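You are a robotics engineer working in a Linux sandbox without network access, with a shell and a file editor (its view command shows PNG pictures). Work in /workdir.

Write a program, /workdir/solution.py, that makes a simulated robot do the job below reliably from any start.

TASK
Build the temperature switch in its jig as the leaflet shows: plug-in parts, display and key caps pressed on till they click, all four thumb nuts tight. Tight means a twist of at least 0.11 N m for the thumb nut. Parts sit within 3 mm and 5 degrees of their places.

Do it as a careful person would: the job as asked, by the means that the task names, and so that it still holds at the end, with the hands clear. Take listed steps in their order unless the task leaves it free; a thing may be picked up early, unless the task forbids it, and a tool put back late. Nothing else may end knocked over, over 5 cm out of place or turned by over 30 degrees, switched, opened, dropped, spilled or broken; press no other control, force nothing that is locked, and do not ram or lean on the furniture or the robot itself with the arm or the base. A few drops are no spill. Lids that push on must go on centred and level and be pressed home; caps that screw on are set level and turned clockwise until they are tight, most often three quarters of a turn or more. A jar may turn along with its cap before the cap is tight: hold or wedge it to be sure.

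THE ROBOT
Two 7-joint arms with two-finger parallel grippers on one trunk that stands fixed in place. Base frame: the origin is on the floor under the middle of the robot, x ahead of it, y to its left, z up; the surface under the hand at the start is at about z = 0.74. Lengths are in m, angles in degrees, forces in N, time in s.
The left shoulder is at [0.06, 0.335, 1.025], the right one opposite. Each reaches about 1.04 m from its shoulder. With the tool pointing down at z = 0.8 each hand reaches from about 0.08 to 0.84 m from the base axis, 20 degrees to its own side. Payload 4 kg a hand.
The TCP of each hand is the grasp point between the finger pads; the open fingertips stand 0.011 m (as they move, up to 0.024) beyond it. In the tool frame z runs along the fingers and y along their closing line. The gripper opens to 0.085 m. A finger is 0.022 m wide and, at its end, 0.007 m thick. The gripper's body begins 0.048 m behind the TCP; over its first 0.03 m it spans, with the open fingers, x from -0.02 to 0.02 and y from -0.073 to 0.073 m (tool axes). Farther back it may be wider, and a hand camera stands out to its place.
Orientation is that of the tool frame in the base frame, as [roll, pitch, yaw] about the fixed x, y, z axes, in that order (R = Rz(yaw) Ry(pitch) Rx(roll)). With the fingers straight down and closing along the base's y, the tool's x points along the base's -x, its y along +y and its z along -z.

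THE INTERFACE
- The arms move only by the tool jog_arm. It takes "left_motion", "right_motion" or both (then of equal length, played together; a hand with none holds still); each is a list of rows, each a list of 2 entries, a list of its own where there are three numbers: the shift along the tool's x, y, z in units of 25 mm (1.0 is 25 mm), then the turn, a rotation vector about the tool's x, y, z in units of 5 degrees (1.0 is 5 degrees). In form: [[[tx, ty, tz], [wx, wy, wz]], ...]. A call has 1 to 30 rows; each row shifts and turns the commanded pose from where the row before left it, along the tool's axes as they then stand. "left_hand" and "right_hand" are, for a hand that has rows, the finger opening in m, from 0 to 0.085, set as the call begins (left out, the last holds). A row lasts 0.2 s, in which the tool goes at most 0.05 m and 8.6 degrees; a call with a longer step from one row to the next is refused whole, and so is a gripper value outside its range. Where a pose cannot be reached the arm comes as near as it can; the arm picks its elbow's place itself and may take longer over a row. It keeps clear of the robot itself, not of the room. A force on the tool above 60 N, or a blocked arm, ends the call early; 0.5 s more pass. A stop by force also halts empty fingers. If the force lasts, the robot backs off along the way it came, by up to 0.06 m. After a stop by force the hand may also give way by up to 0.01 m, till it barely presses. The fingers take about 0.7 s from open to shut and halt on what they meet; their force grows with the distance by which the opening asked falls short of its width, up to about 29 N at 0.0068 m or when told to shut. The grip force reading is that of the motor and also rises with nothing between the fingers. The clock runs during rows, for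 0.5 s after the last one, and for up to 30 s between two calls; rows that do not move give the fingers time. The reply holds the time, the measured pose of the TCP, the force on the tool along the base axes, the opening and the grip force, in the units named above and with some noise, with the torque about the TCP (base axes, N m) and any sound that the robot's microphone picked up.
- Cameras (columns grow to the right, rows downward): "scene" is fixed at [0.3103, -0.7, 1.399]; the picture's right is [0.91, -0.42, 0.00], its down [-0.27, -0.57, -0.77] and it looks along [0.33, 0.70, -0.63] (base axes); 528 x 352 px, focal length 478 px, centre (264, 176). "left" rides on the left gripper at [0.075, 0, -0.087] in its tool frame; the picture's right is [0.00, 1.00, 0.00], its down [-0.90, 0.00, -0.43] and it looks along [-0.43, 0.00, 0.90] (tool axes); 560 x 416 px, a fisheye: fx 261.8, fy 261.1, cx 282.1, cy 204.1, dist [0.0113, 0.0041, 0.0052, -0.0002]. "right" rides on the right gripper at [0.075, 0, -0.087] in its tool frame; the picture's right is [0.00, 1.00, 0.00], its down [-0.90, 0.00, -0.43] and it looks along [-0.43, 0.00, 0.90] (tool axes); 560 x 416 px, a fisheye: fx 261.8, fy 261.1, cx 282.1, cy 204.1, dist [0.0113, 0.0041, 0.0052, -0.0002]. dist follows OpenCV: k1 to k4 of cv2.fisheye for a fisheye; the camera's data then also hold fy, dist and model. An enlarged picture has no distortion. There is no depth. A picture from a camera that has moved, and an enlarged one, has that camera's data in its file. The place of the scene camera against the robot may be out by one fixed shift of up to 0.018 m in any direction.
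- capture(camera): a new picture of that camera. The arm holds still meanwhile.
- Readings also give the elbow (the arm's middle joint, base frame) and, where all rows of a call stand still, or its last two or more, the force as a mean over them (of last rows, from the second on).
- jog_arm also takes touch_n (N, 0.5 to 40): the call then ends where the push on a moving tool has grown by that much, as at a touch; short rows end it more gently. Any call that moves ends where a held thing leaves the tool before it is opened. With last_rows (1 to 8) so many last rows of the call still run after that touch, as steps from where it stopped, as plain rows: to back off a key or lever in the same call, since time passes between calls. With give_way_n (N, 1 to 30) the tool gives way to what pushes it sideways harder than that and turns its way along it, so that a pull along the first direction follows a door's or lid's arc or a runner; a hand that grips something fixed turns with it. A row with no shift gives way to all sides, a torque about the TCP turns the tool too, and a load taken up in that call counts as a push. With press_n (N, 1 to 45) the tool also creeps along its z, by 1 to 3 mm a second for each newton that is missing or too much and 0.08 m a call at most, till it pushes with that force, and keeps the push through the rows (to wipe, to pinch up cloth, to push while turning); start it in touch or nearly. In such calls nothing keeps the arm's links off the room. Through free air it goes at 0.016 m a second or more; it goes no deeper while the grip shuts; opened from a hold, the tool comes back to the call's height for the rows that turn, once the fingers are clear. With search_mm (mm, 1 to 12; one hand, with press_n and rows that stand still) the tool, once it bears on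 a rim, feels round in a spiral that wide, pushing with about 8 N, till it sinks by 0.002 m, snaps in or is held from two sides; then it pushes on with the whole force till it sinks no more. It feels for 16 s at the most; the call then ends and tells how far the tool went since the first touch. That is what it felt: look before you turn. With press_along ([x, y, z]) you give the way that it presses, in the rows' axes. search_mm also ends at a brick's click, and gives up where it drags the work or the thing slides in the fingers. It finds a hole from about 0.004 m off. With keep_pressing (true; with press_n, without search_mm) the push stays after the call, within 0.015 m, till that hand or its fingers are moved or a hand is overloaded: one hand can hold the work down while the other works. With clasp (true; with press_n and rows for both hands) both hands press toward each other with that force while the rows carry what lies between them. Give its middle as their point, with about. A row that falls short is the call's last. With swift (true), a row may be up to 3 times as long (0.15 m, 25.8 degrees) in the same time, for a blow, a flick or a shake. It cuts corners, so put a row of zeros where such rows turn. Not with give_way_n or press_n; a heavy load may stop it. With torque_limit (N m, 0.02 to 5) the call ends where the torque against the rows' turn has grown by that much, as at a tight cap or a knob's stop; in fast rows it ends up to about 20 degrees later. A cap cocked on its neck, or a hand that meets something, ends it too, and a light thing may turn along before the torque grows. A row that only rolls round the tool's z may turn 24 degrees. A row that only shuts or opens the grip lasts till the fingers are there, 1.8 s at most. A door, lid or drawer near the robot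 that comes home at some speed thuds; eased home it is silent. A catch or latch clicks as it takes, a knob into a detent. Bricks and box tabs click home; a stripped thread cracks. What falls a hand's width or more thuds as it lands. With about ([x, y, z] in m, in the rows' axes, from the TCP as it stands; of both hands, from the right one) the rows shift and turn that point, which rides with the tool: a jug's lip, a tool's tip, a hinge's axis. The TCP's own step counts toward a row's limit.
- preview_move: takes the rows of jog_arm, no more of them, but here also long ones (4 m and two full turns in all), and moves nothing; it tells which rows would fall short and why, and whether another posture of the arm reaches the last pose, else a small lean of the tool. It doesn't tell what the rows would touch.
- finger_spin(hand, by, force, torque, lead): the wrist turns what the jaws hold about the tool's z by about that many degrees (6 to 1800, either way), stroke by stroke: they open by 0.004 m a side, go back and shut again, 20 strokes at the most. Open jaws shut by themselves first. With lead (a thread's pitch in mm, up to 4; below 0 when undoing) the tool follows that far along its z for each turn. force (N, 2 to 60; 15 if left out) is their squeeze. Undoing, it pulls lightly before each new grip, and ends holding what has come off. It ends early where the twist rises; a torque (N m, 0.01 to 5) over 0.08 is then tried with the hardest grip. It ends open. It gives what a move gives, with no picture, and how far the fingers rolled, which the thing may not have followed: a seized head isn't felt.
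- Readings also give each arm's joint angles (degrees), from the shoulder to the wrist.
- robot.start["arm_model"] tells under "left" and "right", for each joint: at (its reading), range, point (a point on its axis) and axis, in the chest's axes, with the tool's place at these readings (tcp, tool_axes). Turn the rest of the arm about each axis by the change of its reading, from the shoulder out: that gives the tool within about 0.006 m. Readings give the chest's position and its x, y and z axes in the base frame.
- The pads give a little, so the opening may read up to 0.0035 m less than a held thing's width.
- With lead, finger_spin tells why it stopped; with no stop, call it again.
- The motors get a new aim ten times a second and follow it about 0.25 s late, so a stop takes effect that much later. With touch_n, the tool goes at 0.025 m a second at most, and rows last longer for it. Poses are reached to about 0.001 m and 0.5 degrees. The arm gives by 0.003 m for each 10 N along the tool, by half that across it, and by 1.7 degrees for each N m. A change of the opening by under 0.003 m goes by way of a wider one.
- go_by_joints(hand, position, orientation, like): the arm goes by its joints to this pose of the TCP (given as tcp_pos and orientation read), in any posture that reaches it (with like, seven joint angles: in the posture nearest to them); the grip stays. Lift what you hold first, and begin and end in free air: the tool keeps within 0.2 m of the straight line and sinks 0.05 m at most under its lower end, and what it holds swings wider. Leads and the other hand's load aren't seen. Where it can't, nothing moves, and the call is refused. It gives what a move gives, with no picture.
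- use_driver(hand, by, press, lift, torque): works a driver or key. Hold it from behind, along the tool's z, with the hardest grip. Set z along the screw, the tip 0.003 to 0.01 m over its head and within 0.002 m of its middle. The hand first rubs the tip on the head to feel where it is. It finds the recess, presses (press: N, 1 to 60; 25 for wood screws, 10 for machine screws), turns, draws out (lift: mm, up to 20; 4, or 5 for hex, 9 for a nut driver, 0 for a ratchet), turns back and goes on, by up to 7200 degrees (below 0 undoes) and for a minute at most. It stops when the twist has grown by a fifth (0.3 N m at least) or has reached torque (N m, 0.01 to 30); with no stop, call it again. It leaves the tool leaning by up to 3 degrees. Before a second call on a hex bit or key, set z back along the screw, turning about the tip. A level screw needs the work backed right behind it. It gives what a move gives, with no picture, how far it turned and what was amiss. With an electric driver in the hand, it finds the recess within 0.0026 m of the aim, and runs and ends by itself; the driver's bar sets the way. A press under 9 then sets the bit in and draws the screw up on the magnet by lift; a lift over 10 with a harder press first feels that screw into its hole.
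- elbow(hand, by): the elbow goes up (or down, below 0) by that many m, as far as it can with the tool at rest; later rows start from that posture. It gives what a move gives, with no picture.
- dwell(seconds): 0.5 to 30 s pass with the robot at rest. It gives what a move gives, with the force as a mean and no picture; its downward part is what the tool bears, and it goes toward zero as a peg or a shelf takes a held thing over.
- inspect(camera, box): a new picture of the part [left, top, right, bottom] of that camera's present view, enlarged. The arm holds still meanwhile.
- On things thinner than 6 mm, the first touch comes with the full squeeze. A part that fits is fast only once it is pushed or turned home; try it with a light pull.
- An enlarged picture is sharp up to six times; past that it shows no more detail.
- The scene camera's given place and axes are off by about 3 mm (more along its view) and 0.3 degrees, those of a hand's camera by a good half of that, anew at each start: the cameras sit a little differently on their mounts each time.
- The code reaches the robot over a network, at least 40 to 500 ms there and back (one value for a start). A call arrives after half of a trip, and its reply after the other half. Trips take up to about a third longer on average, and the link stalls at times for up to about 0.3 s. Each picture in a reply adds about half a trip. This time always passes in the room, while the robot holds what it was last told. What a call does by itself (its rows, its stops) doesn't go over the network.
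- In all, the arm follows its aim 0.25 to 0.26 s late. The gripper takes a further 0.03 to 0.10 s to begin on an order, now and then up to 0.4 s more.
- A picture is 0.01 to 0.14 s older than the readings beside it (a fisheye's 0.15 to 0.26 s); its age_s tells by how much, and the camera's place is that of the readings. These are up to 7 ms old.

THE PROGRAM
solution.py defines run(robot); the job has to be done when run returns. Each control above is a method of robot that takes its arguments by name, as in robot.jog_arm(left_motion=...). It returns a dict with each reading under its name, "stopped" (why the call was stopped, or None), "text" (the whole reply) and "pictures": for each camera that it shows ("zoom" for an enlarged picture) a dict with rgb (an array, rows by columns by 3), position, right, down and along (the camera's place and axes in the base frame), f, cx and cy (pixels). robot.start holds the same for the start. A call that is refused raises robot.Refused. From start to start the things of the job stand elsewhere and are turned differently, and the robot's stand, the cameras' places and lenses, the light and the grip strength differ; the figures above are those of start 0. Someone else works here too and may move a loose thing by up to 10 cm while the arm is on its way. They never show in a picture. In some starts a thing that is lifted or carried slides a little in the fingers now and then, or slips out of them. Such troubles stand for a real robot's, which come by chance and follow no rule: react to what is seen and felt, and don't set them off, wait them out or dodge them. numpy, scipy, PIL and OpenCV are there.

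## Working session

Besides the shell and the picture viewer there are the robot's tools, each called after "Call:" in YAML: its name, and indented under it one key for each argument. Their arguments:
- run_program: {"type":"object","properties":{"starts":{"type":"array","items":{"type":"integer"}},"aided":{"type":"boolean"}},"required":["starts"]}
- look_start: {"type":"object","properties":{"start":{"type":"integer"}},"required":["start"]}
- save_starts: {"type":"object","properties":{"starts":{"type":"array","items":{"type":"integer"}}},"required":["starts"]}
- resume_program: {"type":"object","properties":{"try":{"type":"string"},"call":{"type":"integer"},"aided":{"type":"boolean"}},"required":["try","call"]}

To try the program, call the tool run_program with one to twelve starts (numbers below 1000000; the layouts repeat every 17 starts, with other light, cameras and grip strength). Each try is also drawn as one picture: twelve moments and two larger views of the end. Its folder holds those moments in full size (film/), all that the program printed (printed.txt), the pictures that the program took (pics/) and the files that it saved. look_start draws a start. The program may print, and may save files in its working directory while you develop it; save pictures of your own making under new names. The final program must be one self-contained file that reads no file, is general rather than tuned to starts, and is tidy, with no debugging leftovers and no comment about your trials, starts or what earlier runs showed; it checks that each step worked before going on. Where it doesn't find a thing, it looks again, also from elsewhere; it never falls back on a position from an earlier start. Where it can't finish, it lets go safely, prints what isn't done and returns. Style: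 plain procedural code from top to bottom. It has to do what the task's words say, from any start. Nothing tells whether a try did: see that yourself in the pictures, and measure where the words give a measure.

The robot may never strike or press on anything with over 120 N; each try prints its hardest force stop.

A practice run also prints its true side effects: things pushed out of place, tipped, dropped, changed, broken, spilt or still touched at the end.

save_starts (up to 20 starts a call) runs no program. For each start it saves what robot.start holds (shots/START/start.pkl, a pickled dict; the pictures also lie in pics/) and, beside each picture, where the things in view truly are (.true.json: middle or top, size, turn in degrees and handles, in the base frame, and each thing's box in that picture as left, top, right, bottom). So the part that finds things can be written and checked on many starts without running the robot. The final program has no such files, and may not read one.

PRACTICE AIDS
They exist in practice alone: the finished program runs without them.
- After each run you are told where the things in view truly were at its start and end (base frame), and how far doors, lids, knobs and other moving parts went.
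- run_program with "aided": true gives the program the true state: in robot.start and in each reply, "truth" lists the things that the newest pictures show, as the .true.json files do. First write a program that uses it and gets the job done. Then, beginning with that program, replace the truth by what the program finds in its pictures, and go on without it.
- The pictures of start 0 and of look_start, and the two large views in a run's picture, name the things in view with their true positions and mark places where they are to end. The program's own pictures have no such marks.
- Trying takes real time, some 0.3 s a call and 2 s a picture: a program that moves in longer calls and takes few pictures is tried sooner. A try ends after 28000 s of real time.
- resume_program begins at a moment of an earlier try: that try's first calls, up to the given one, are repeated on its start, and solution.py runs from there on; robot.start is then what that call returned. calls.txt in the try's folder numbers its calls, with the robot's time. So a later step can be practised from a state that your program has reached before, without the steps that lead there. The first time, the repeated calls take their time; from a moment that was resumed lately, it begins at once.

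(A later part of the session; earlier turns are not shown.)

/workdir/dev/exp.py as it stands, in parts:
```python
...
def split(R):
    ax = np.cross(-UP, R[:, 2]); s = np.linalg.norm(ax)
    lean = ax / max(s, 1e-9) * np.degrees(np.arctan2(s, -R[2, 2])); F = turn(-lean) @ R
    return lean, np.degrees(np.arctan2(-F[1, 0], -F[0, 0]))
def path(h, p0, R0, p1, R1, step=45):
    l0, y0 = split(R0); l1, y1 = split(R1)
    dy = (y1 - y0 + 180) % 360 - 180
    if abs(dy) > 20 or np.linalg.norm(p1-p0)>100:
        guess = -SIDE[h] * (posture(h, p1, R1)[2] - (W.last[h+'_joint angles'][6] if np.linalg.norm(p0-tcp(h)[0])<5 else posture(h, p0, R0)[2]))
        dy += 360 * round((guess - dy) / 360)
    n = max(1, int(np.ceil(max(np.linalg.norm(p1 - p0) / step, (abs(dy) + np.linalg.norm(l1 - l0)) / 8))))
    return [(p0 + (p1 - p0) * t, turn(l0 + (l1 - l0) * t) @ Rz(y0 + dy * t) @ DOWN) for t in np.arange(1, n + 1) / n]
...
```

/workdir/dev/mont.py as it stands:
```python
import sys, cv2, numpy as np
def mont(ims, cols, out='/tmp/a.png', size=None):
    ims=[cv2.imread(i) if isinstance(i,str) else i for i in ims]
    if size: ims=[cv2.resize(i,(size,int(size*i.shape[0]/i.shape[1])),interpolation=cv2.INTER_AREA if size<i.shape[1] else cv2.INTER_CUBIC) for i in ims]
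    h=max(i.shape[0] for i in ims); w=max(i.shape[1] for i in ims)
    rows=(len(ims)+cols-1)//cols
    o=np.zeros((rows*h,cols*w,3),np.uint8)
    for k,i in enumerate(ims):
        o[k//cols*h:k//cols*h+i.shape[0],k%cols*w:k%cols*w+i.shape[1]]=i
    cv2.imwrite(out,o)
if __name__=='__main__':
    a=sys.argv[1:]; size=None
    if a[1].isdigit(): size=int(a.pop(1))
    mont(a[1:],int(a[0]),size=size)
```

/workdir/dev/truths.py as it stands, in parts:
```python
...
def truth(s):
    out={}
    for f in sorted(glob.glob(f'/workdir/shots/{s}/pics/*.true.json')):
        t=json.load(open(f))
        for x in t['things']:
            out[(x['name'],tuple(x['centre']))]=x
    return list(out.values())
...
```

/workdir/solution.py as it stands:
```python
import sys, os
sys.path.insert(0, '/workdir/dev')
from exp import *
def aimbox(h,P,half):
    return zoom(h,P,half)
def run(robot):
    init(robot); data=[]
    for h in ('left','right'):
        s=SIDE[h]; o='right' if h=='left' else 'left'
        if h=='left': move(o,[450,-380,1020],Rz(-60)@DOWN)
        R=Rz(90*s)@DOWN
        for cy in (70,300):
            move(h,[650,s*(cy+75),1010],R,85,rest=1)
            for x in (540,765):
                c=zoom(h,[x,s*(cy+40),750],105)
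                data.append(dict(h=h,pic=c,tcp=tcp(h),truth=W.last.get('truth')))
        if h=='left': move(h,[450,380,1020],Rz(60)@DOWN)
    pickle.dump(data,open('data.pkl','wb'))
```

View /tmp/a.png

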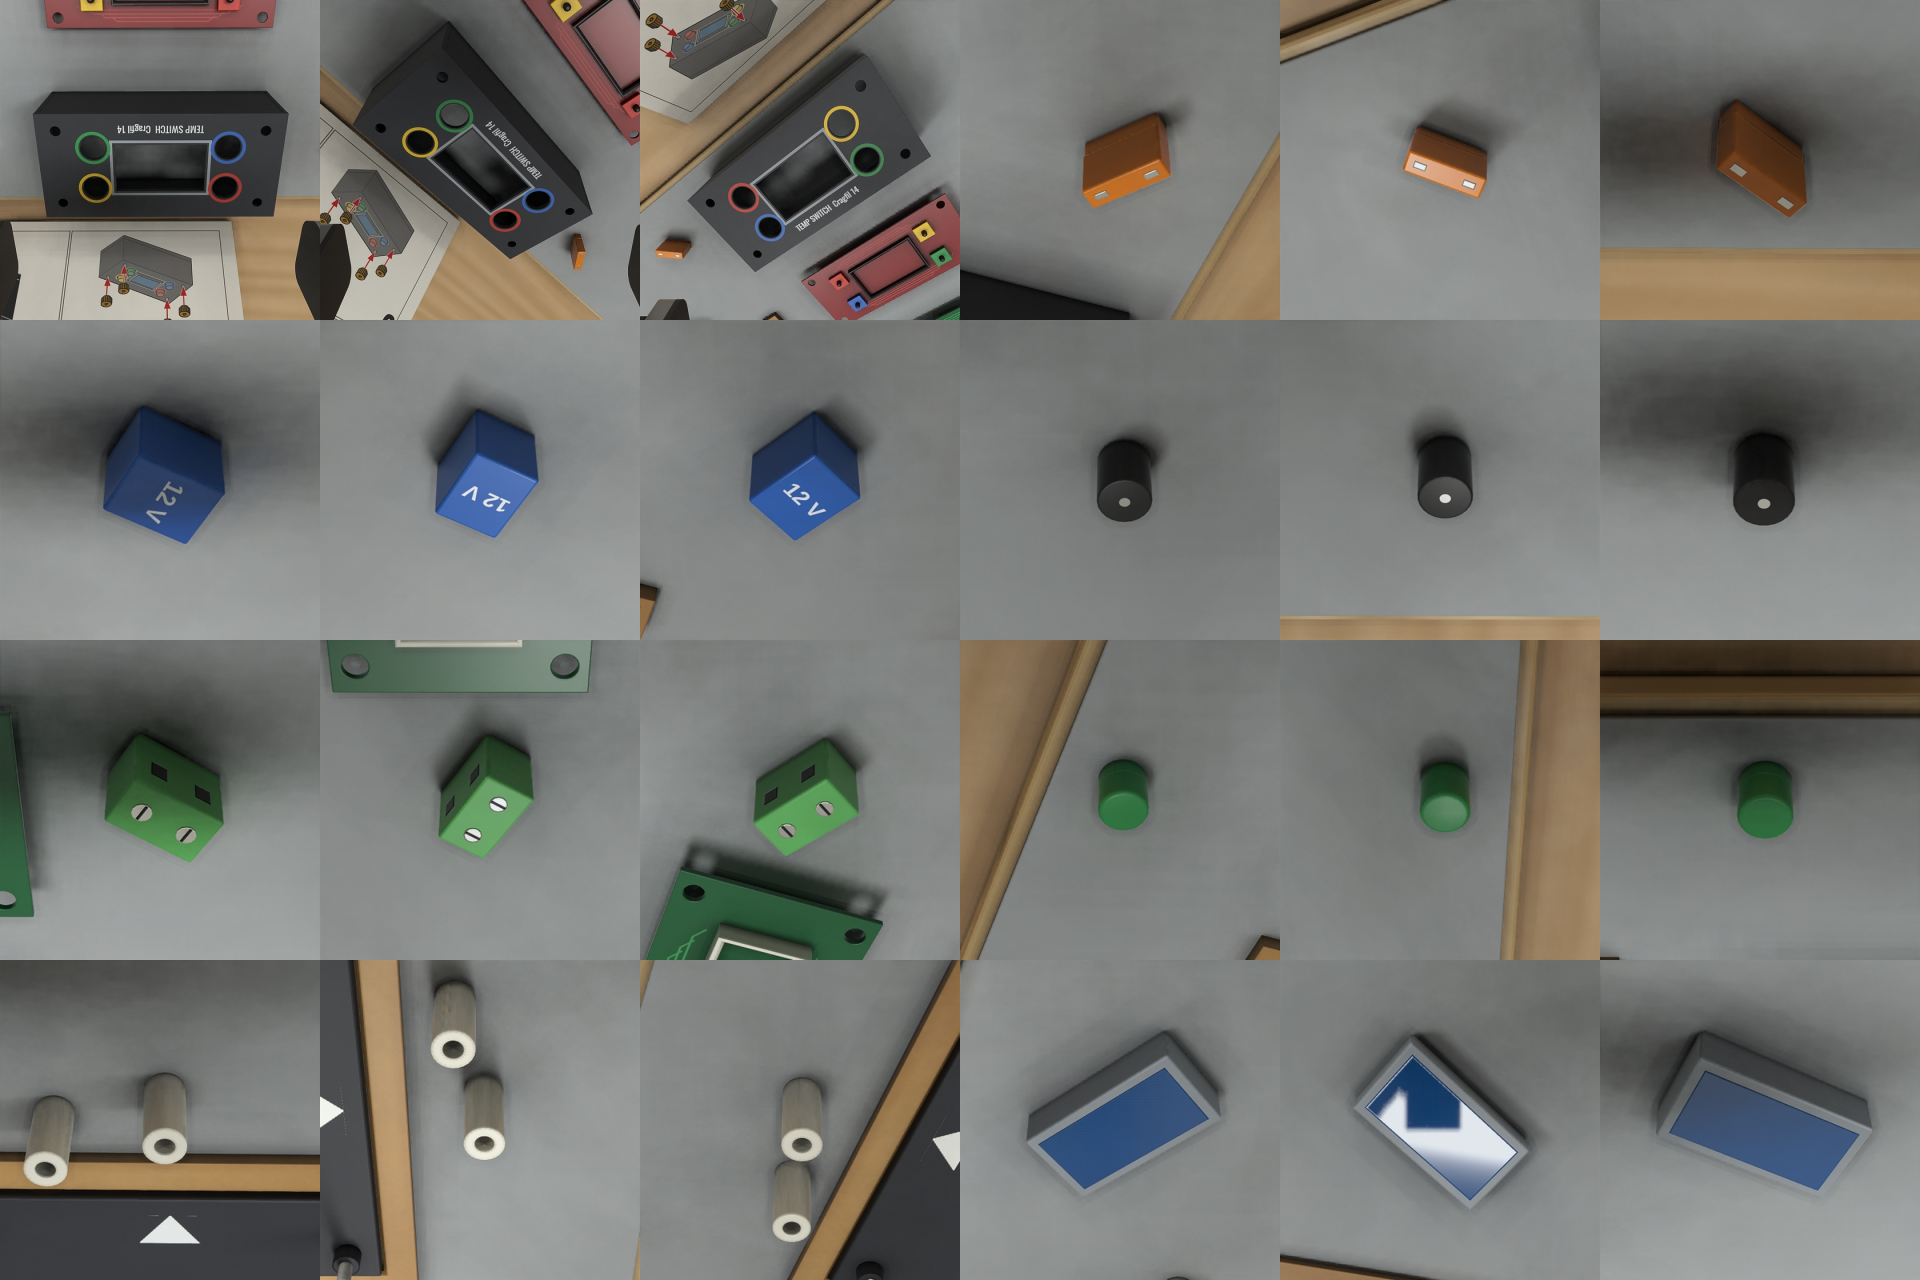

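```bash
mkdir -p /workdir/src && cd /workdir && cat > src/a_motion.py <<'EOF'
"""Builds the temperature switch in its jig, step by step as the leaflet shows.

Lengths are in mm and angles in degrees. Poses are 4 x 4 matrices in the base frame. A part's own frame has its origin
in the middle of its foot, X along the case to the right, Y to the back and Z up.
"""
from itertools import product
from types import SimpleNamespace

import cv2
import numpy as np
from scipy.optimize import least_squares
from scipy.spatial.transform import Rotation

SIDE = {'left': 1, 'right': -1}
X, Y, Z = np.eye(3)
DOWN = np.diag([-1., 1., -1., 1.])
STILL = [[0, 0, 0], [0, 0, 0]]
UPPER_ARM, FOREARM, WRIST_TO_TCP, LONGEST_REACH = 420.8, 314.4, 309.5, 727
S = SimpleNamespace()


# ---------------------------------------------------------------- poses

def unit(v):
    return v / np.maximum(np.linalg.norm(v, axis=-1, keepdims=True), 1e-9)


def shift(*v):
    pose = np.eye(4)
    pose[:3, 3] = np.hstack(v)
    return pose


def turn(rotation_vector):
    pose = np.eye(4)
    pose[:3, :3] = cv2.Rodrigues(np.radians(np.asarray(rotation_vector, float)))[0]
    return pose


def inverse(pose):
    return np.linalg.inv(pose)


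def carry(pose, points):
    return np.asarray(points, float) @ pose[:3, :3].T + pose[:3, 3]


def placed(position, pose):
    """The orientation of pose at another position."""
    return shift(position - pose[:3, 3]) @ pose


def rotation_of(pose):
    return np.degrees(Rotation.from_matrix(pose[:3, :3]).as_rotvec())


def angle_between(a, b):
    return np.degrees(np.arccos(np.clip(np.dot(unit(a), unit(b)), -1, 1)))


def swing(a, b):
    """The shortest rotation vector that takes direction a to direction b."""
    return unit(np.cross(a, b)) * angle_between(a, b)


def pointing_down(position, yaw):
    return shift(position) @ turn(Z * yaw) @ DOWN


# ---------------------------------------------------------------- arms

def tool(hand):
    pose = shift(np.array(S.reply[hand + '_tcp_pos']) * 1000)
    pose[:3, :3] = Rotation.from_euler('xyz', S.reply[hand + '_orientation'], degrees=True).as_matrix()
    return pose


def opening(hand):
    return S.reply[hand + '_opening'] * 1000


def tip_length(width):
    """How far the fingertips stand beyond the TCP at this opening."""
    return np.interp(width, [0, 24, 38, 51, 70, 85], [24.5, 24.3, 23.0, 21.0, 16.7, 11.4])


def shoulder(hand):
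    return np.array([60, 335 * SIDE[hand], 1025.])


def posture(hand, poses, swivel=30):
    """Distance from shoulder to wrist, bend of the wrist and roll of the hand, for one pose or a stack of them."""
    arm = poses[..., :3, 3] - WRIST_TO_TCP * poses[..., :3, 2] - shoulder(hand)
    reach = np.linalg.norm(arm, axis=-1, keepdims=True)
    along = arm / reach
    across = unit(np.cross(Z, along))
    outward = np.cos(np.radians(swivel)) * np.cross(along, across) + np.sin(np.radians(swivel)) * SIDE[hand] * across
    part = np.minimum((reach ** 2 + UPPER_ARM ** 2 - FOREARM ** 2) / (2 * reach), UPPER_ARM)
    forearm = unit(arm - part * along - np.sqrt(UPPER_ARM ** 2 - part ** 2) * outward)
    x, y, z = np.einsum('...ij,...i->j...', poses[..., :3, :3], forearm)
    return reach[..., 0], np.degrees(np.arccos(z)), -np.degrees(np.arctan2(SIDE[hand] * y, x))


def reachable(hand, poses):
    """Whether the arm gets there clear of its joint limits, wherever it puts its elbow."""
    good = True
    for swivel in (10, 60):
        reach, bend, roll = posture(hand, poses, swivel)
        good = good & (reach < LONGEST_REACH) & (reach > 380) & (bend > 22) & (bend < 110) & (abs(roll) < 158)
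    return good


def lean_and_yaw(pose):
    lean = swing(-Z, pose[:3, 2])
    upright = turn(-lean) @ pose
    return lean, np.degrees(np.arctan2(-upright[1, 0], -upright[0, 0]))


def rows_between(hand, start, goal, step):
    """Rows of jog_arm along a straight line; the hand rolls the way round that its last joint allows."""
    (lean, yaw), (goal_lean, goal_yaw) = lean_and_yaw(start), lean_and_yaw(goal)
    way, roll = goal[:3, 3] - start[:3, 3], (goal_yaw - yaw + 180) % 360 - 180
    if abs(roll) > 25:
        by_joint = SIDE[hand] * (posture(hand, start)[2] - posture(hand, goal)[2])
        roll += 360 * round((by_joint - roll) / 360)
    count = int(max(np.linalg.norm(way) / step, np.hypot(roll, np.linalg.norm(goal_lean - lean)) / 7.5)) + 1
    rows, last = [], start
    for t in np.arange(1, count + 1) / count:
        pose = shift(start[:3, 3] + way * t) @ turn(lean + (goal_lean - lean) * t) @ turn(Z * (yaw + roll * t)) @ DOWN
        change, last = inverse(last) @ pose, pose
        rows.append([(change[:3, 3] / 25).tolist(), (rotation_of(change) / 5).tolist()])
    return rows


def jog(hand, rows, width=None, **options):
    """Plays the rows and tells whether they ran to their end."""
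    if width is not None:
        options[hand + '_hand'] = float(np.clip(width, 0, 85)) / 1000
    for first in range(0, len(rows), 30):
        S.reply = S.robot.jog_arm(**{hand + '_motion': rows[first:first + 30]}, **options)
        if S.reply['stopped']:
            break
    if S.reply['stopped'] or 'press_n' in options:
        S.aim[hand] = tool(hand)
    return not S.reply['stopped']


def move(hand, *goals, step=45, width=None, **options):
    """Goes through the poses in straight lines and tells whether the last one was reached."""
    rows, last = [], S.aim[hand]
    for goal in goals:
        rows, last = rows + rows_between(hand, last, goal, step) + [STILL], goal
    if not jog(hand, rows, width, **options):
        return False
    error = inverse(last) @ tool(hand)
    arrived = np.linalg.norm(error[:3, 3]) < 4 and np.linalg.norm(rotation_of(error)) < 3
    S.aim[hand] = last @ shift(0.3 * error[:3, 3]) @ turn(0.3 * rotation_of(error)) if arrived else tool(hand)
    return arrived


def settle(hand, goal, within=0.3):
    """Corrects the sideways error that the joints' friction leaves."""
    for _ in range(6):
        error = (inverse(goal) @ tool(hand))[:2, 3]
        if np.linalg.norm(error) < within or not move(hand, goal @ shift(-0.3 * error, 0)):
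            return


def park(hand):
    now = S.aim[hand]
    move(hand, shift(Z * max(0, 900 - now[2, 3])) @ now, pointing_down([430, 400 * SIDE[hand], 1020], 90 * SIDE[hand]))


def take_turn(hand):
    """Only one hand at a time is over the table."""
    if S.working not in (hand, None):
        park(S.working)
    S.working = hand
EOF
cat > dev/collect.py <<'EOF'
import pickle
def snap(hand,P,radius,tag):
    c=S.robot.start['pictures'][hand]; T=tool(hand)
    A=T[:3,:3]@np.array([[0,-.9026,-.4305],[1,0,0],[0,-.4305,.9026]]); q=A.T@(np.array(P)-carry(T,[75,0,-86.5]))
    th=np.arctan2(np.hypot(q[0],q[1]),q[2]); d=unit(q[:2]); u,v=c['cx']+c['f']*th*d[0],c['cy']+c['fy']*th*d[1]
    half=max(45,c['f']*np.arctan(radius/np.linalg.norm(q)))
    S.reply=S.robot.inspect(camera=hand,box=[int(x) for x in (max(0,u-half),max(0,v-half),min(560,u+half),min(416,v+half))])
    S.data.append(dict(tag=tag,hand=hand,pic=S.reply['pictures']['zoom'],tool=tool(hand),w=opening(hand),truth=S.reply['truth'],P=np.array(P)))
    for t in S.reply['truth']: S.truth[(t['name'],tuple(t['centre']))]=t
def run(robot):
    S.robot,S.reply,S.working,S.data,S.truth=robot,robot.start,None,[],{}
    S.aim={h:tool(h) for h in SIDE}
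    park('right')
    for h in SIDE:
        s=SIDE[h]; take_turn(h)
        for cy in (70,300):
            move(h,pointing_down([650,s*(cy+75),1010],90*s),width=85)
            for x in (540,765): snap(h,[x,s*(cy+40),750],158,'survey')
    things=list(S.truth.values())
    J=[np.array(t['centre'])*1000+[10,-160,7] for t in things if t['name']=='power board'][0]
    for h in ('right','left'):
        s=SIDE[h]; take_turn(h)
        for yaw,lean,q in [(90,(0,0),(95,0,115)),(135,(0,0),(30,-60*s,105)),(180,(0,-25),(70,0,110)),(180,(-22*s,0),(70,0,150)),(270,(0,0),(60,0,100))]:
            R=turn([*lean,0])@pointing_down([0,0,0],yaw*s); T=shift(J)@R@shift(-np.array(q))
            print(h,yaw,T[:3,3].round(),np.round(posture(h,T)),reachable(h,T),reachable(h,T) and move(h,T),S.reply[h+'_joint angles'][5:])
            snap(h,J,85,'jig')
        for t in sorted(things,key=lambda t:abs(t['centre'][1])):
            P=np.array(t['centre'])*1000
            if (P[1]>0)!=(h=='left') or max(t['size'])>.13: continue
            for ahead,beside in ((-20,-30),(80,50)):
                T=pointing_down([min(P[0]-beside,J[0]+150),P[1]+s*(75-ahead),865],90*s)
                while posture(h,T)[0]>720: T=shift(unit((shoulder(h)-T[:3,3])*[1,1,0])*5)@T
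                if not move(h,T): print('missed',t['name'],T[:3,3])
                snap(h,P,max(t['size'])*500+20,t)
    pickle.dump(S.data,open('data.pkl','wb'))
EOF
cat src/a_motion.py dev/collect.py > solution.py; python3 -c "import solution"
```

```text
(no output)
```

Call:
run_program:
  starts: [20,22,23,24]
  aided: true

```text
start 20: the program crashed; ended at 8 s after 3 calls; force stops 0; side effects: none; picture: runs/014_start20/film.png
truly, at the start (base frame, m): power board middle [0.58, 0.23, 0.763], turned -90.0 degrees; board pillar middle [0.81, -0.147, 0.749], turned 106.0 degrees; board pillar middle [0.662, -0.036, 0.762], turned 129.0 degrees; board pillar middle [0.778, 0.09, 0.762], turned -118.0 degrees; board pillar middle [0.658, -0.25, 0.762], turned -135.0 degrees; display board middle [0.664, 0.23, 0.765], turned -90.0 degrees; case cover middle [0.755, 0.23, 0.771], turned -90.0 degrees; plug-in relay middle [0.828, 0.321, 0.748], turned 52.0 degrees; blade fuse middle [0.532, 0.08, 0.76], turned 142.0 degrees; buzzer middle [0.488, 0.192, 0.758], turned 140.0 degrees; output connector middle [0.675, 0.359, 0.759], turned 175.0 degrees; display module middle [0.529, -0.094, 0.757], turned 140.0 degrees; key cap middle [0.707, -0.233, 0.757], turned 56.0 degrees; key cap middle [0.761, -0.102, 0.757], turned 0.0 degrees; key cap middle [0.636, -0.016, 0.757], turned 89.0 degrees; key cap middle [0.713, 0.017, 0.757], turned 77.0 degrees
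truly, at the end (base frame, m): power board middle [0.58, 0.23, 0.763], turned -90.0 degrees; board pillar middle [0.81, -0.147, 0.749], turned 106.0 degrees; board pillar middle [0.662, -0.036, 0.762], turned 129.0 degrees; board pillar middle [0.778, 0.09, 0.762], turned -118.0 degrees; board pillar middle [0.658, -0.25, 0.762], turned -135.0 degrees; display board middle [0.664, 0.23, 0.765], turned -90.0 degrees; case cover middle [0.755, 0.23, 0.771], turned -90.0 degrees; plug-in relay middle [0.828, 0.321, 0.748], turned 52.0 degrees; blade fuse middle [0.532, 0.08, 0.76], turned 142.0 degrees; buzzer middle [0.488, 0.192, 0.758], turned 140.0 degrees; output connector middle [0.675, 0.359, 0.759], turned 175.0 degrees; display module middle [0.529, -0.094, 0.757], turned 140.0 degrees; key cap middle [0.707, -0.233, 0.757], turned 56.0 degrees; key cap middle [0.761, -0.102, 0.757], turned 0.0 degrees; key cap middle [0.636, -0.016, 0.757], turned 89.0 degrees; key cap middle [0.713, 0.017, 0.757], turned 77.0 degrees
Traceback (most recent call last):
  File "solution.py", line 196, in run
    for x in (540,765): snap(h,[x,s*(cy+40),750],158,'survey')
                        ~~~~^^^^^^^^^^^^^^^^^^^^^^^^^^^^^^^^^^
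  File "solution.py", line 186, in snap
    S.data.append(dict(tag=tag,hand=hand,pic=S.reply['pictures']['zoom'],tool=tool(hand),w=opening(hand),truth=S.reply['truth'],P=np.array(P)))
                                                                              ~~~~^^^^^^
  File "solution.py", line 73, in tool
    pose = shift(np.array(S.reply[hand + '_tcp_pos']) * 1000)
                          ~~~~~~~^^^^^^^^^^^^^^^^^^^
KeyError: 'left_tcp_pos'

start 22: the program crashed; ended at 8 s after 3 calls; force stops 0; side effects: none; picture: runs/014_start22/film.png
truly, at the start (base frame, m): power board middle [0.58, 0.08, 0.763], turned -90.0 degrees; board pillar middle [0.712, -0.034, 0.762], turned 151.0 degrees; board pillar middle [0.507, -0.267, 0.762], turned 121.0 degrees; board pillar middle [0.559, -0.162, 0.762], turned 163.0 degrees; board pillar middle [0.795, -0.252, 0.762], turned -121.0 degrees; display board middle [0.664, 0.08, 0.765], turned -90.0 degrees; case cover middle [0.823, 0.261, 0.766], turned -82.0 degrees; plug-in relay middle [0.591, 0.273, 0.759], turned -41.0 degrees; blade fuse middle [0.653, -0.093, 0.76], turned 123.0 degrees; buzzer middle [0.76, 0.077, 0.758], turned -133.0 degrees; output connector middle [0.53, 0.063, 0.759], turned 76.0 degrees; display module middle [0.771, -0.106, 0.757], turned -95.0 degrees; key cap middle [0.551, -0.216, 0.757], turned -167.0 degrees; key cap middle [0.495, -0.139, 0.757], turned 42.0 degrees; key cap middle [0.741, -0.421, 0.757], turned 40.0 degrees; key cap middle [0.589, -0.189, 0.757], turned 6.0 degrees
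truly, at the end (base frame, m): power board middle [0.58, 0.08, 0.763], turned -90.0 degrees; board pillar middle [0.712, -0.034, 0.762], turned 151.0 degrees; board pillar middle [0.507, -0.267, 0.762], turned 121.0 degrees; board pillar middle [0.559, -0.162, 0.762], turned 163.0 degrees; board pillar middle [0.795, -0.252, 0.762], turned -121.0 degrees; display board middle [0.664, 0.08, 0.765], turned -90.0 degrees; case cover middle [0.823, 0.261, 0.766], turned -82.0 degrees; plug-in relay middle [0.591, 0.273, 0.759], turned -41.0 degrees; blade fuse middle [0.653, -0.093, 0.76], turned 123.0 degrees; buzzer middle [0.76, 0.077, 0.758], turned -133.0 degrees; output connector middle [0.53, 0.063, 0.759], turned 76.0 degrees; display module middle [0.771, -0.106, 0.757], turned -95.0 degrees; key cap middle [0.551, -0.216, 0.757], turned -167.0 degrees; key cap middle [0.495, -0.139, 0.757], turned 42.0 degrees; key cap middle [0.741, -0.421, 0.757], turned 40.0 degrees; key cap middle [0.589, -0.189, 0.757], turned 6.0 degrees
Traceback (most recent call last):
  File "solution.py", line 196, in run
    for x in (540,765): snap(h,[x,s*(cy+40),750],158,'survey')
                        ~~~~^^^^^^^^^^^^^^^^^^^^^^^^^^^^^^^^^^
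  File "solution.py", line 186, in snap
    S.data.append(dict(tag=tag,hand=hand,pic=S.reply['pictures']['zoom'],tool=tool(hand),w=opening(hand),truth=S.reply['truth'],P=np.array(P)))
                                                                              ~~~~^^^^^^
  File "solution.py", line 73, in tool
    pose = shift(np.array(S.reply[hand + '_tcp_pos']) * 1000)
                          ~~~~~~~^^^^^^^^^^^^^^^^^^^
KeyError: 'left_tcp_pos'

start 23: the program crashed; ended at 8 s after 3 calls; force stops 0; side effects: none; picture: runs/014_start23/film.png
truly, at the start (base frame, m): power board middle [0.58, 0.23, 0.763], turned -90.0 degrees; board pillar middle [0.778, 0.097, 0.762], turned -117.0 degrees; board pillar middle [0.543, -0.038, 0.762], turned -138.0 degrees; board pillar middle [0.767, 0.01, 0.762], turned 145.0 degrees; board pillar middle [0.598, -0.223, 0.762], turned -24.0 degrees; display board middle [0.664, 0.23, 0.765], turned -90.0 degrees; case cover middle [0.695, 0.071, 0.771], turned 100.0 degrees; plug-in relay middle [0.81, 0.343, 0.748], turned 12.0 degrees; blade fuse middle [0.494, 0.176, 0.76], turned -157.0 degrees; buzzer middle [0.764, 0.146, 0.758], turned 155.0 degrees; output connector middle [0.793, 0.051, 0.759], turned -138.0 degrees; display module middle [0.811, -0.219, 0.752], turned 129.0 degrees; key cap middle [0.737, -0.164, 0.757], turned -163.0 degrees; key cap middle [0.779, -0.265, 0.757], turned -82.0 degrees; key cap middle [0.705, -0.21, 0.757], turned 44.0 degrees; key cap middle [0.689, -0.245, 0.757], turned 69.0 degrees
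truly, at the end (base frame, m): power board middle [0.58, 0.23, 0.763], turned -90.0 degrees; board pillar middle [0.778, 0.097, 0.762], turned -117.0 degrees; board pillar middle [0.543, -0.038, 0.762], turned -138.0 degrees; board pillar middle [0.767, 0.01, 0.762], turned 145.0 degrees; board pillar middle [0.598, -0.223, 0.762], turned -24.0 degrees; display board middle [0.664, 0.23, 0.765], turned -90.0 degrees; case cover middle [0.695, 0.071, 0.771], turned 100.0 degrees; plug-in relay middle [0.81, 0.343, 0.748], turned 12.0 degrees; blade fuse middle [0.494, 0.176, 0.76], turned -157.0 degrees; buzzer middle [0.764, 0.146, 0.758], turned 155.0 degrees; output connector middle [0.793, 0.051, 0.759], turned -138.0 degrees; display module middle [0.811, -0.219, 0.752], turned 129.0 degrees; key cap middle [0.737, -0.164, 0.757], turned -163.0 degrees; key cap middle [0.779, -0.265, 0.757], turned -82.0 degrees; key cap middle [0.705, -0.21, 0.757], turned 44.0 degrees; key cap middle [0.689, -0.245, 0.757], turned 69.0 degrees
Traceback (most recent call last):
  File "solution.py", line 196, in run
    for x in (540,765): snap(h,[x,s*(cy+40),750],158,'survey')
                        ~~~~^^^^^^^^^^^^^^^^^^^^^^^^^^^^^^^^^^
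  File "solution.py", line 186, in snap
    S.data.append(dict(tag=tag,hand=hand,pic=S.reply['pictures']['zoom'],tool=tool(hand),w=opening(hand),truth=S.reply['truth'],P=np.array(P)))
                                                                              ~~~~^^^^^^
  File "solution.py", line 73, in tool
    pose = shift(np.array(S.reply[hand + '_tcp_pos']) * 1000)
                          ~~~~~~~^^^^^^^^^^^^^^^^^^^
KeyError: 'left_tcp_pos'

start 24: the program crashed; ended at 8 s after 3 calls; force stops 0; side effects: none; picture: runs/014_start24/film.png
truly, at the start (base frame, m): power board middle [0.58, 0.13, 0.763], turned -90.0 degrees; board pillar middle [0.811, -0.311, 0.751], turned -112.0 degrees; board pillar middle [0.732, 0.027, 0.762], turned 32.0 degrees; board pillar middle [0.7, -0.099, 0.762], turned -167.0 degrees; board pillar middle [0.707, -0.042, 0.762], turned 83.0 degrees; display board middle [0.664, 0.13, 0.765], turned -90.0 degrees; case cover middle [0.755, 0.13, 0.771], turned -90.0 degrees; plug-in relay middle [0.711, 0.3, 0.759], turned 11.0 degrees; blade fuse middle [0.743, 0.264, 0.76], turned -167.0 degrees; buzzer middle [0.848, 0.214, 0.746], turned -70.0 degrees; output connector middle [0.508, 0.181, 0.759], turned -135.0 degrees; display module middle [0.519, -0.217, 0.757], turned 116.0 degrees; key cap middle [0.625, -0.247, 0.757], turned 104.0 degrees; key cap middle [0.794, -0.1, 0.757], turned -58.0 degrees; key cap middle [0.64, -0.366, 0.757], turned 67.0 degrees; key cap middle [0.51, -0.149, 0.757], turned -41.0 degrees
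truly, at the end (base frame, m): power board middle [0.58, 0.13, 0.763], turned -90.0 degrees; board pillar middle [0.811, -0.311, 0.751], turned -112.0 degrees; board pillar middle [0.732, 0.027, 0.762], turned 32.0 degrees; board pillar middle [0.7, -0.099, 0.762], turned -167.0 degrees; board pillar middle [0.707, -0.042, 0.762], turned 83.0 degrees; display board middle [0.664, 0.13, 0.765], turned -90.0 degrees; case cover middle [0.755, 0.13, 0.771], turned -90.0 degrees; plug-in relay middle [0.711, 0.3, 0.759], turned 11.0 degrees; blade fuse middle [0.743, 0.264, 0.76], turned -167.0 degrees; buzzer middle [0.848, 0.214, 0.746], turned -70.0 degrees; output connector middle [0.508, 0.181, 0.759], turned -135.0 degrees; display module middle [0.519, -0.217, 0.757], turned 116.0 degrees; key cap middle [0.625, -0.247, 0.757], turned 104.0 degrees; key cap middle [0.794, -0.1, 0.757], turned -58.0 degrees; key cap middle [0.64, -0.366, 0.757], turned 67.0 degrees; key cap middle [0.51, -0.149, 0.757], turned -41.0 degrees
Traceback (most recent call last):
  File "solution.py", line 196, in run
    for x in (540,765): snap(h,[x,s*(cy+40),750],158,'survey')
                        ~~~~^^^^^^^^^^^^^^^^^^^^^^^^^^^^^^^^^^
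  File "solution.py", line 186, in snap
    S.data.append(dict(tag=tag,hand=hand,pic=S.reply['pictures']['zoom'],tool=tool(hand),w=opening(hand),truth=S.reply['truth'],P=np.array(P)))
                                                                              ~~~~^^^^^^
  File "solution.py", line 73, in tool
    pose = shift(np.array(S.reply[hand + '_tcp_pos']) * 1000)
                          ~~~~~~~^^^^^^^^^^^^^^^^^^^
KeyError: 'left_tcp_pos'
```

```bash
cd /workdir && sed -i "s/    S.reply=S.robot.inspect(/    rep=S.robot.inspect(/; s/pic=S.reply\['pictures'\]/pic=rep['pictures']/; s/truth=S.reply\['truth'\]/truth=rep['truth']/; s/for t in S.reply\['truth'\]/for t in rep['truth']/" dev/collect.py && cat src/a_motion.py dev/collect.py > solution.py
```

```text
(no output)
```

Call:
run_program:
  starts: [20]
  aided: true

```text
start 20: the program ran to its end; ended at 120 s after 99 calls; force stops 0; side effects: none; picture: runs/015_start20/film.png
truly, at the start (base frame, m): power board middle [0.58, 0.23, 0.763], turned -90.0 degrees; board pillar middle [0.81, -0.147, 0.749], turned 106.0 degrees; board pillar middle [0.662, -0.036, 0.762], turned 129.0 degrees; board pillar middle [0.778, 0.09, 0.762], turned -118.0 degrees; board pillar middle [0.658, -0.25, 0.762], turned -135.0 degrees; display board middle [0.664, 0.23, 0.765], turned -90.0 degrees; case cover middle [0.755, 0.23, 0.771], turned -90.0 degrees; plug-in relay middle [0.828, 0.321, 0.748], turned 52.0 degrees; blade fuse middle [0.532, 0.08, 0.76], turned 142.0 degrees; buzzer middle [0.488, 0.192, 0.758], turned 140.0 degrees; output connector middle [0.675, 0.359, 0.759], turned 175.0 degrees; display module middle [0.529, -0.094, 0.757], turned 140.0 degrees;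 key cap middle [0.707, -0.233, 0.757], turned 56.0 degrees; key cap middle [0.761, -0.102, 0.757], turned 0.0 degrees; key cap middle [0.636, -0.016, 0.757], turned 89.0 degrees; key cap middle [0.713, 0.017, 0.757], turned 77.0 degrees
truly, at the end (base frame, m): power board middle [0.58, 0.23, 0.763], turned -90.0 degrees; board pillar middle [0.81, -0.147, 0.749], turned 106.0 degrees; board pillar middle [0.662, -0.036, 0.762], turned 129.0 degrees; board pillar middle [0.778, 0.09, 0.762], turned -118.0 degrees; board pillar middle [0.658, -0.25, 0.762], turned -135.0 degrees; display board middle [0.664, 0.23, 0.765], turned -90.0 degrees; case cover middle [0.755, 0.23, 0.771], turned -90.0 degrees; plug-in relay middle [0.828, 0.321, 0.748], turned 52.0 degrees; blade fuse middle [0.532, 0.08, 0.76], turned 142.0 degrees; buzzer middle [0.488, 0.192, 0.758], turned 140.0 degrees; output connector middle [0.675, 0.359, 0.759], turned 175.0 degrees; display module middle [0.529, -0.094, 0.757], turned 140.0 degrees; key cap middle [0.707, -0.233, 0.757], turned 56.0 degrees; key cap middle [0.761, -0.102, 0.757], turned 0.0 degrees; key cap middle [0.636, -0.016, 0.757], turned 89.0 degrees; key cap middle [0.713, 0.017, 0.757], turned 77.0 degrees
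right 90 [590. -25. 885.] [637.  75.  42.] True True [72.2, 48.0]
right 135 [526.  91. 875.] [652.  76. -13.] True True [72.7, -3.2]
right 180 [480.  70. 840.] [ 507.   55. -104.] True True [30.9, -69.3]
right 180 [520.  14. 909.] [543.  48. -42.] True True [46.9, -25.2]
right 270 [590. 130. 870.] [ 722.   91. -138.] True True [89.1, -128.2]
missed board pillar [ 608. -245.  865.]
left 90 [590. 165. 885.] [582.  68.  50.] True True [63.3, 63.4]
left 135 [526.  49. 875.] [570.  66. -10.] True True [59.5, 10.6]
left 180 [480.  70. 840.] [ 404.   48. -109.] True True [13.7, -48.1]
left 180 [520. 126. 909.] [499.  48. -27.] True True [50.3, 0.6]
left 270 [590.  10. 870.] [ 641.   74. -139.] True True [70.7, -109.2]
```

```bash
cd /workdir && sed -n 1,12p runs/015_start20/calls.txt | cut -c1-250; python3 -c "
import pickle,numpy as np,sys
sys.path.insert(0,'.')
from solution import *
np.set_printoptions(precision=2,suppress=True,linewidth=200)
D=pickle.load(open('runs/015_start20/data.pkl','rb'))
for i,d in enumerate(D):
    if i>12 and i<28: print(i,d['hand'],d['tag'] if isinstance(d['tag'],str) else d['tag']['name'],d['tool'][:3,3],lean_and_yaw(d['tool']),round(d['pic']['f']))
print(D[0]['pic']['right'].tolist(),D[0]['pic']['position'].tolist())
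"; python3 dev/mont.py 10 192 $(ls runs/015_start20/pics/*zoom.png | tail -50)
```

```text
1 3.8 s jog_arm
2 7.3 s jog_arm
3 7.5 s inspect
4 7.7 s inspect
5 10.0 s jog_arm
6 10.2 s inspect
7 10.5 s inspect
8 12.9 s jog_arm
9 15.5 s jog_arm
10 15.7 s inspect
11 15.9 s inspect
12 18.2 s jog_arm
13 right key cap [ 664.4 -109.2  866. ] (array([-0.2, -0.1,  0. ]), np.float64(-89.99982546685328)) 1108
14 right key cap [587.1 -10.9 867.3] (array([-0.,  0.,  0.]), np.float64(-89.9)) 1502
15 right board pillar [ 693.  -132.1  864.6] (array([ 0. ,  0.1, -0. ]), np.float64(-90.00000000000001)) 1076
16 right board pillar [608.9 -29.4 866.4] (array([-0.,  0.,  0.]), np.float64(-89.9)) 1488
17 right display module [ 557.2 -188.1  867.7] (array([ 0.1,  0. , -0. ]), np.float64(-90.00000000000001)) 900
18 right display module [477.2 -89.5 863.9] (array([-0.1, -0. ,  0. ]), np.float64(-89.9)) 1319
19 right key cap [ 741.7 -196.9  865.2] (array([ 0. ,  0.1, -0. ]), np.float64(-90.00000000000001)) 1117
20 right key cap [710.8 -97.5 866.7] (array([-0. ,  0.1,  0. ]), np.float64(-89.9)) 1496
21 right board pillar [ 740.2 -240.7  862.9] (array([ 0. ,  0.1, -0. ]), np.float64(-90.00000000000001)) 1012
22 right board pillar [ 736.6 -140.7  863.8] (array([-0. ,  0.1,  0. ]), np.float64(-89.9)) 1412
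23 right key cap [ 736.3 -328.6  861.6] (array([ 0. ,  0.1, -0. ]), np.float64(-90.00000000000001)) 1088
24 right key cap [ 658.2 -224.6  865.9] (array([-0.1, -0. ,  0. ]), np.float64(-89.9)) 1506
25 right board pillar [ 686.6 -342.9  862.6] (array([ 0. ,  0.1, -0. ]), np.float64(-90.00000000000001)) 1104
26 right board pillar [ 607.6 -243.   868.8] (array([ 0.2, -0.4,  0. ]), np.float64(-90.10069813524518)) 1504
27 left jig [591.8 166.7 886.2] (array([ 0. , -0.1,  0. ]), np.float64(90.10000000000001)) 529
[-1.0, 0.005, 0.0015] [0.6497, 0.0685, 1.0931]
```

View /tmp/a.png

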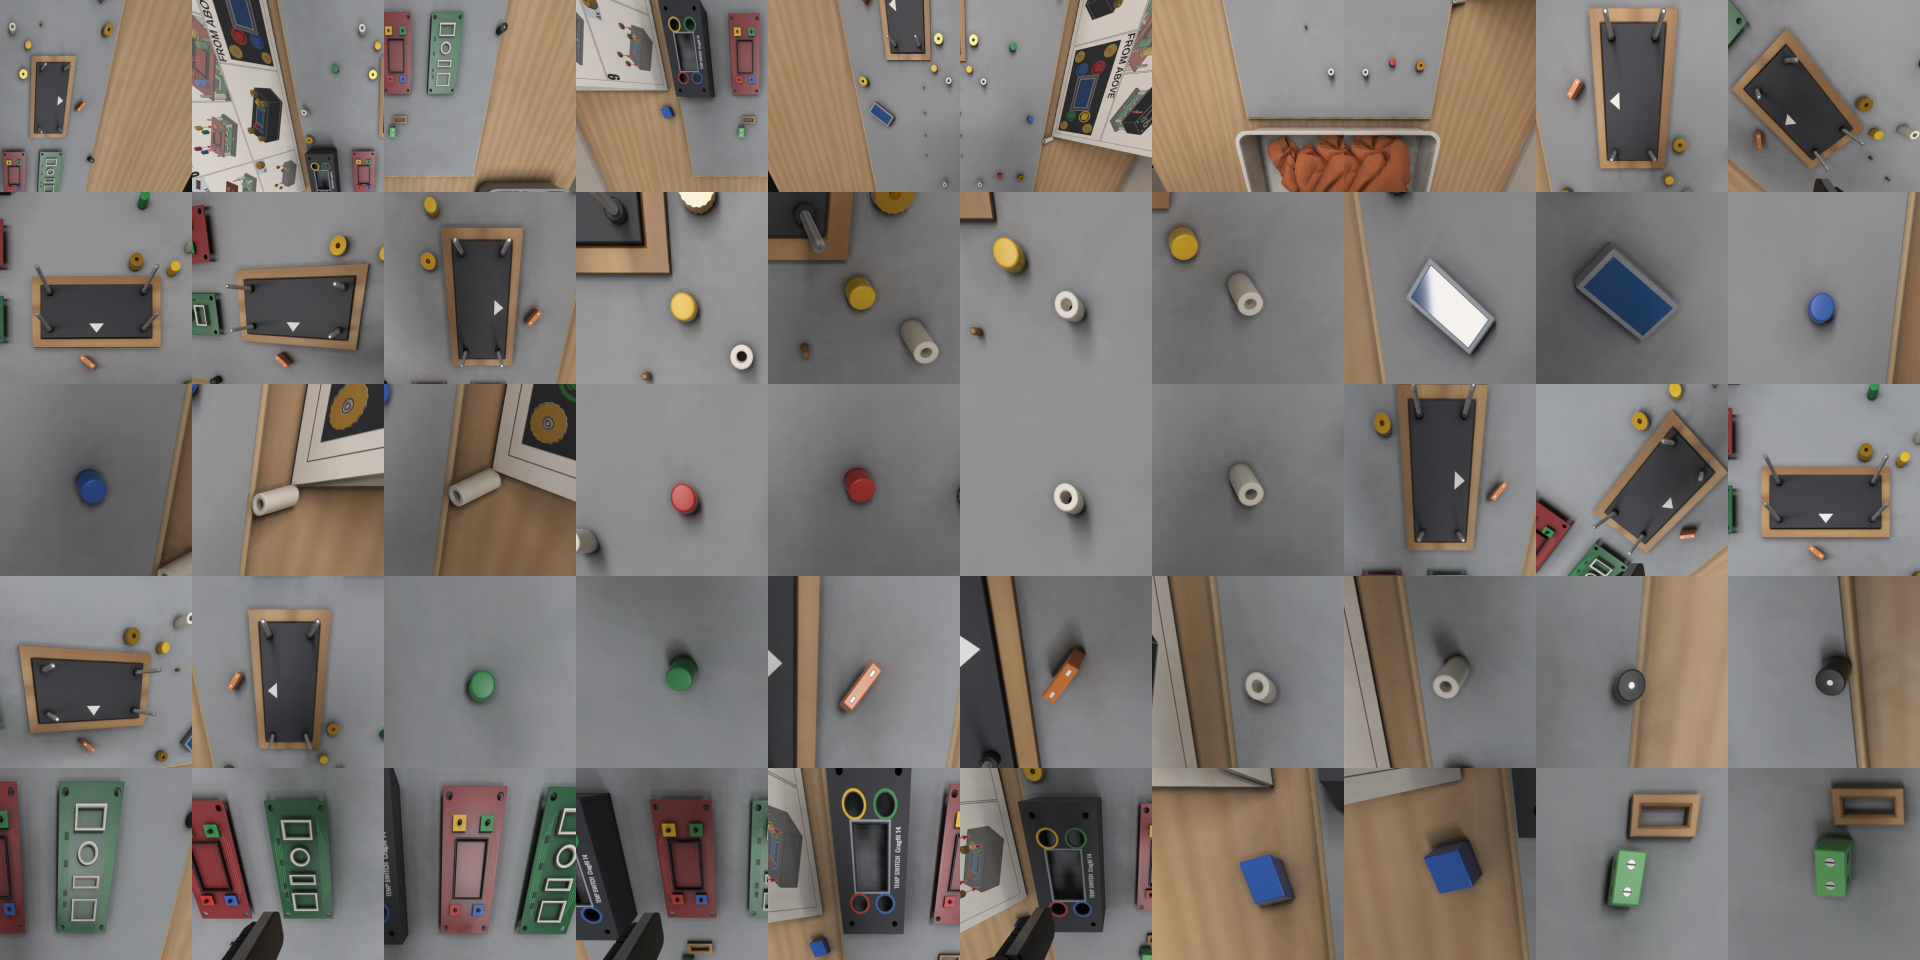

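```bash
cd /workdir && cat > dev/stat0.py <<'EOF'
import pickle,glob,sys,cv2,numpy as np
sys.path.insert(0,'/workdir/dev'); from truths import truth
np.set_printoptions(precision=2,suppress=True,linewidth=200)
rows={}
for f in sorted(glob.glob('runs/013*/data.pkl'))+['runs/015_start20/data.pkl']:
    s=int(f.split('start')[1].split('/')[0]); D=pickle.load(open(f,'rb'))[:8]; T=truth(s%17)
    cast={}
    for d in D:
        c=d['pic']; h=d.get('h',d.get('hand')); A=np.array([c['right'],c['down'],c['along']]).T
        L=np.log(cv2.GaussianBlur(c['rgb'].astype(np.float32),(0,0),1.0)+8)
        def at(P):
            q=(np.array(P)-c['position'])@A; return np.array([c['cx'],c['cy']])-.5+c['f']*q[...,:2]/q[...,2:]
        pb=[t for t in T if t['name']=='power board'][0]['centre']
        g=np.array([[x,y,.7506] for x in np.arange(pb[0]-.09,pb[0]+.21,.01) for y in np.arange(pb[1]-.55,pb[1]+.23,.01)]); uv=at(g).round().astype(int); uv=uv[((uv>5)&(uv<555)).all(1)]
        if len(uv)<50: continue
        m=np.median(L[uv[:,1],uv[:,0]],0); rows.setdefault('matraw',[]).append([m[0]-m[1],m[2]-m[1],m[1]])
        ch=lambda v:(lambda w:[w[0]-w[1],w[2]-w[1],w.mean()])(v-m)
        g=np.array([[x,y,.74] for x in np.arange(pb[0]-.2,pb[0]-.12,.01) for y in np.arange(pb[1]-.5,pb[1]+.2,.01)]); uv=at(g).round().astype(int); uv=uv[((uv>5)&(uv<555)).all(1)]
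        if len(uv)>20: rows.setdefault('wood',[]).append(ch(np.median(L[uv[:,1],uv[:,0]],0)))
        for t in T:
            r={'board pillar':.0037,'buzzer':.003,'thumb nut':.005}.get(t['name'],.0015)
            P=np.array([[t['centre'][0]+r*np.cos(a),t['centre'][1]+r*np.sin(a),t['foot_top_z'][1]] for a in range(7)])
            if t['name'] in('power board','display board','case cover'): P+=[-.0,-.053,0] 
            uv=at(P).round().astype(int)
            if ((uv>5)&(uv<555)).all(): rows.setdefault(t['name'],[]).append(ch(np.median(L[uv[:,1],uv[:,0]],0)))
for k,v in rows.items():
    v=np.array(v)
    if k=='key cap':
        ang=np.degrees(np.arctan2(v[:,1],v[:,0]))
        for n,m in dict(blue=v[:,1]>.2,green=(v[:,0]<-.1)&(v[:,1]<.2),red=(v[:,0]>.25)&(ang>-30),yel=(ang<-45)&(ang>-100)).items(): print(n,m.sum(),np.percentile(v[m],[0,50,100],axis=0).T.round(2).tolist())
    else: print(k,len(v),np.percentile(v,[0,50,100],axis=0).T.round(2).tolist())
EOF
python3 dev/stat0.py
```

```text
matraw 56 [[-0.05, 0.0, 0.06], [-0.07, -0.01, 0.04], [4.88, 5.07, 5.23]]
wood 28 [[0.18, 0.19, 0.19], [-0.27, -0.25, -0.2], [-0.04, -0.02, 0.04]]
power board 13 [[-0.28, -0.14, -0.12], [-0.2, -0.09, -0.04], [-0.35, -0.05, 0.04]]
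display board 22 [[0.38, 0.45, 0.63], [-0.0, 0.01, 0.07], [-0.51, -0.29, -0.15]]
plug-in relay 7 [[-0.58, -0.47, -0.09], [0.23, 0.54, 0.58], [-0.33, -0.27, 0.15]]
blue 8 [[-0.44, -0.37, -0.22], [0.42, 0.49, 0.53], [-0.37, -0.29, -0.09]]
green 14 [[-0.77, -0.62, -0.31], [-0.52, -0.44, -0.24], [-0.67, -0.36, 0.01]]
red 12 [[0.58, 0.99, 1.03], [-0.12, -0.1, -0.03], [-0.64, -0.47, -0.05]]
yel 15 [[0.09, 0.19, 0.22], [-1.23, -0.87, -0.52], [-0.34, 0.06, 0.25]]
case cover 12 [[-0.03, -0.0, 0.01], [0.04, 0.05, 0.06], [-0.86, -0.73, -0.51]]
output connector 13 [[-0.54, -0.45, -0.26], [-0.54, -0.46, -0.26], [-0.19, -0.1, 0.09]]
display module 12 [[-0.62, -0.51, -0.28], [0.34, 0.46, 0.49], [-0.68, -0.56, -0.26]]
buzzer 11 [[0.0, 0.02, 0.17], [-0.22, -0.02, 0.01], [-0.97, -0.53, -0.11]]
blade fuse 9 [[0.08, 0.45, 0.53], [-0.89, -0.5, -0.06], [-0.36, -0.09, 0.08]]
board pillar 51 [[-0.02, 0.02, 0.18], [-0.23, -0.04, 0.01], [-0.18, 0.1, 0.41]]
```

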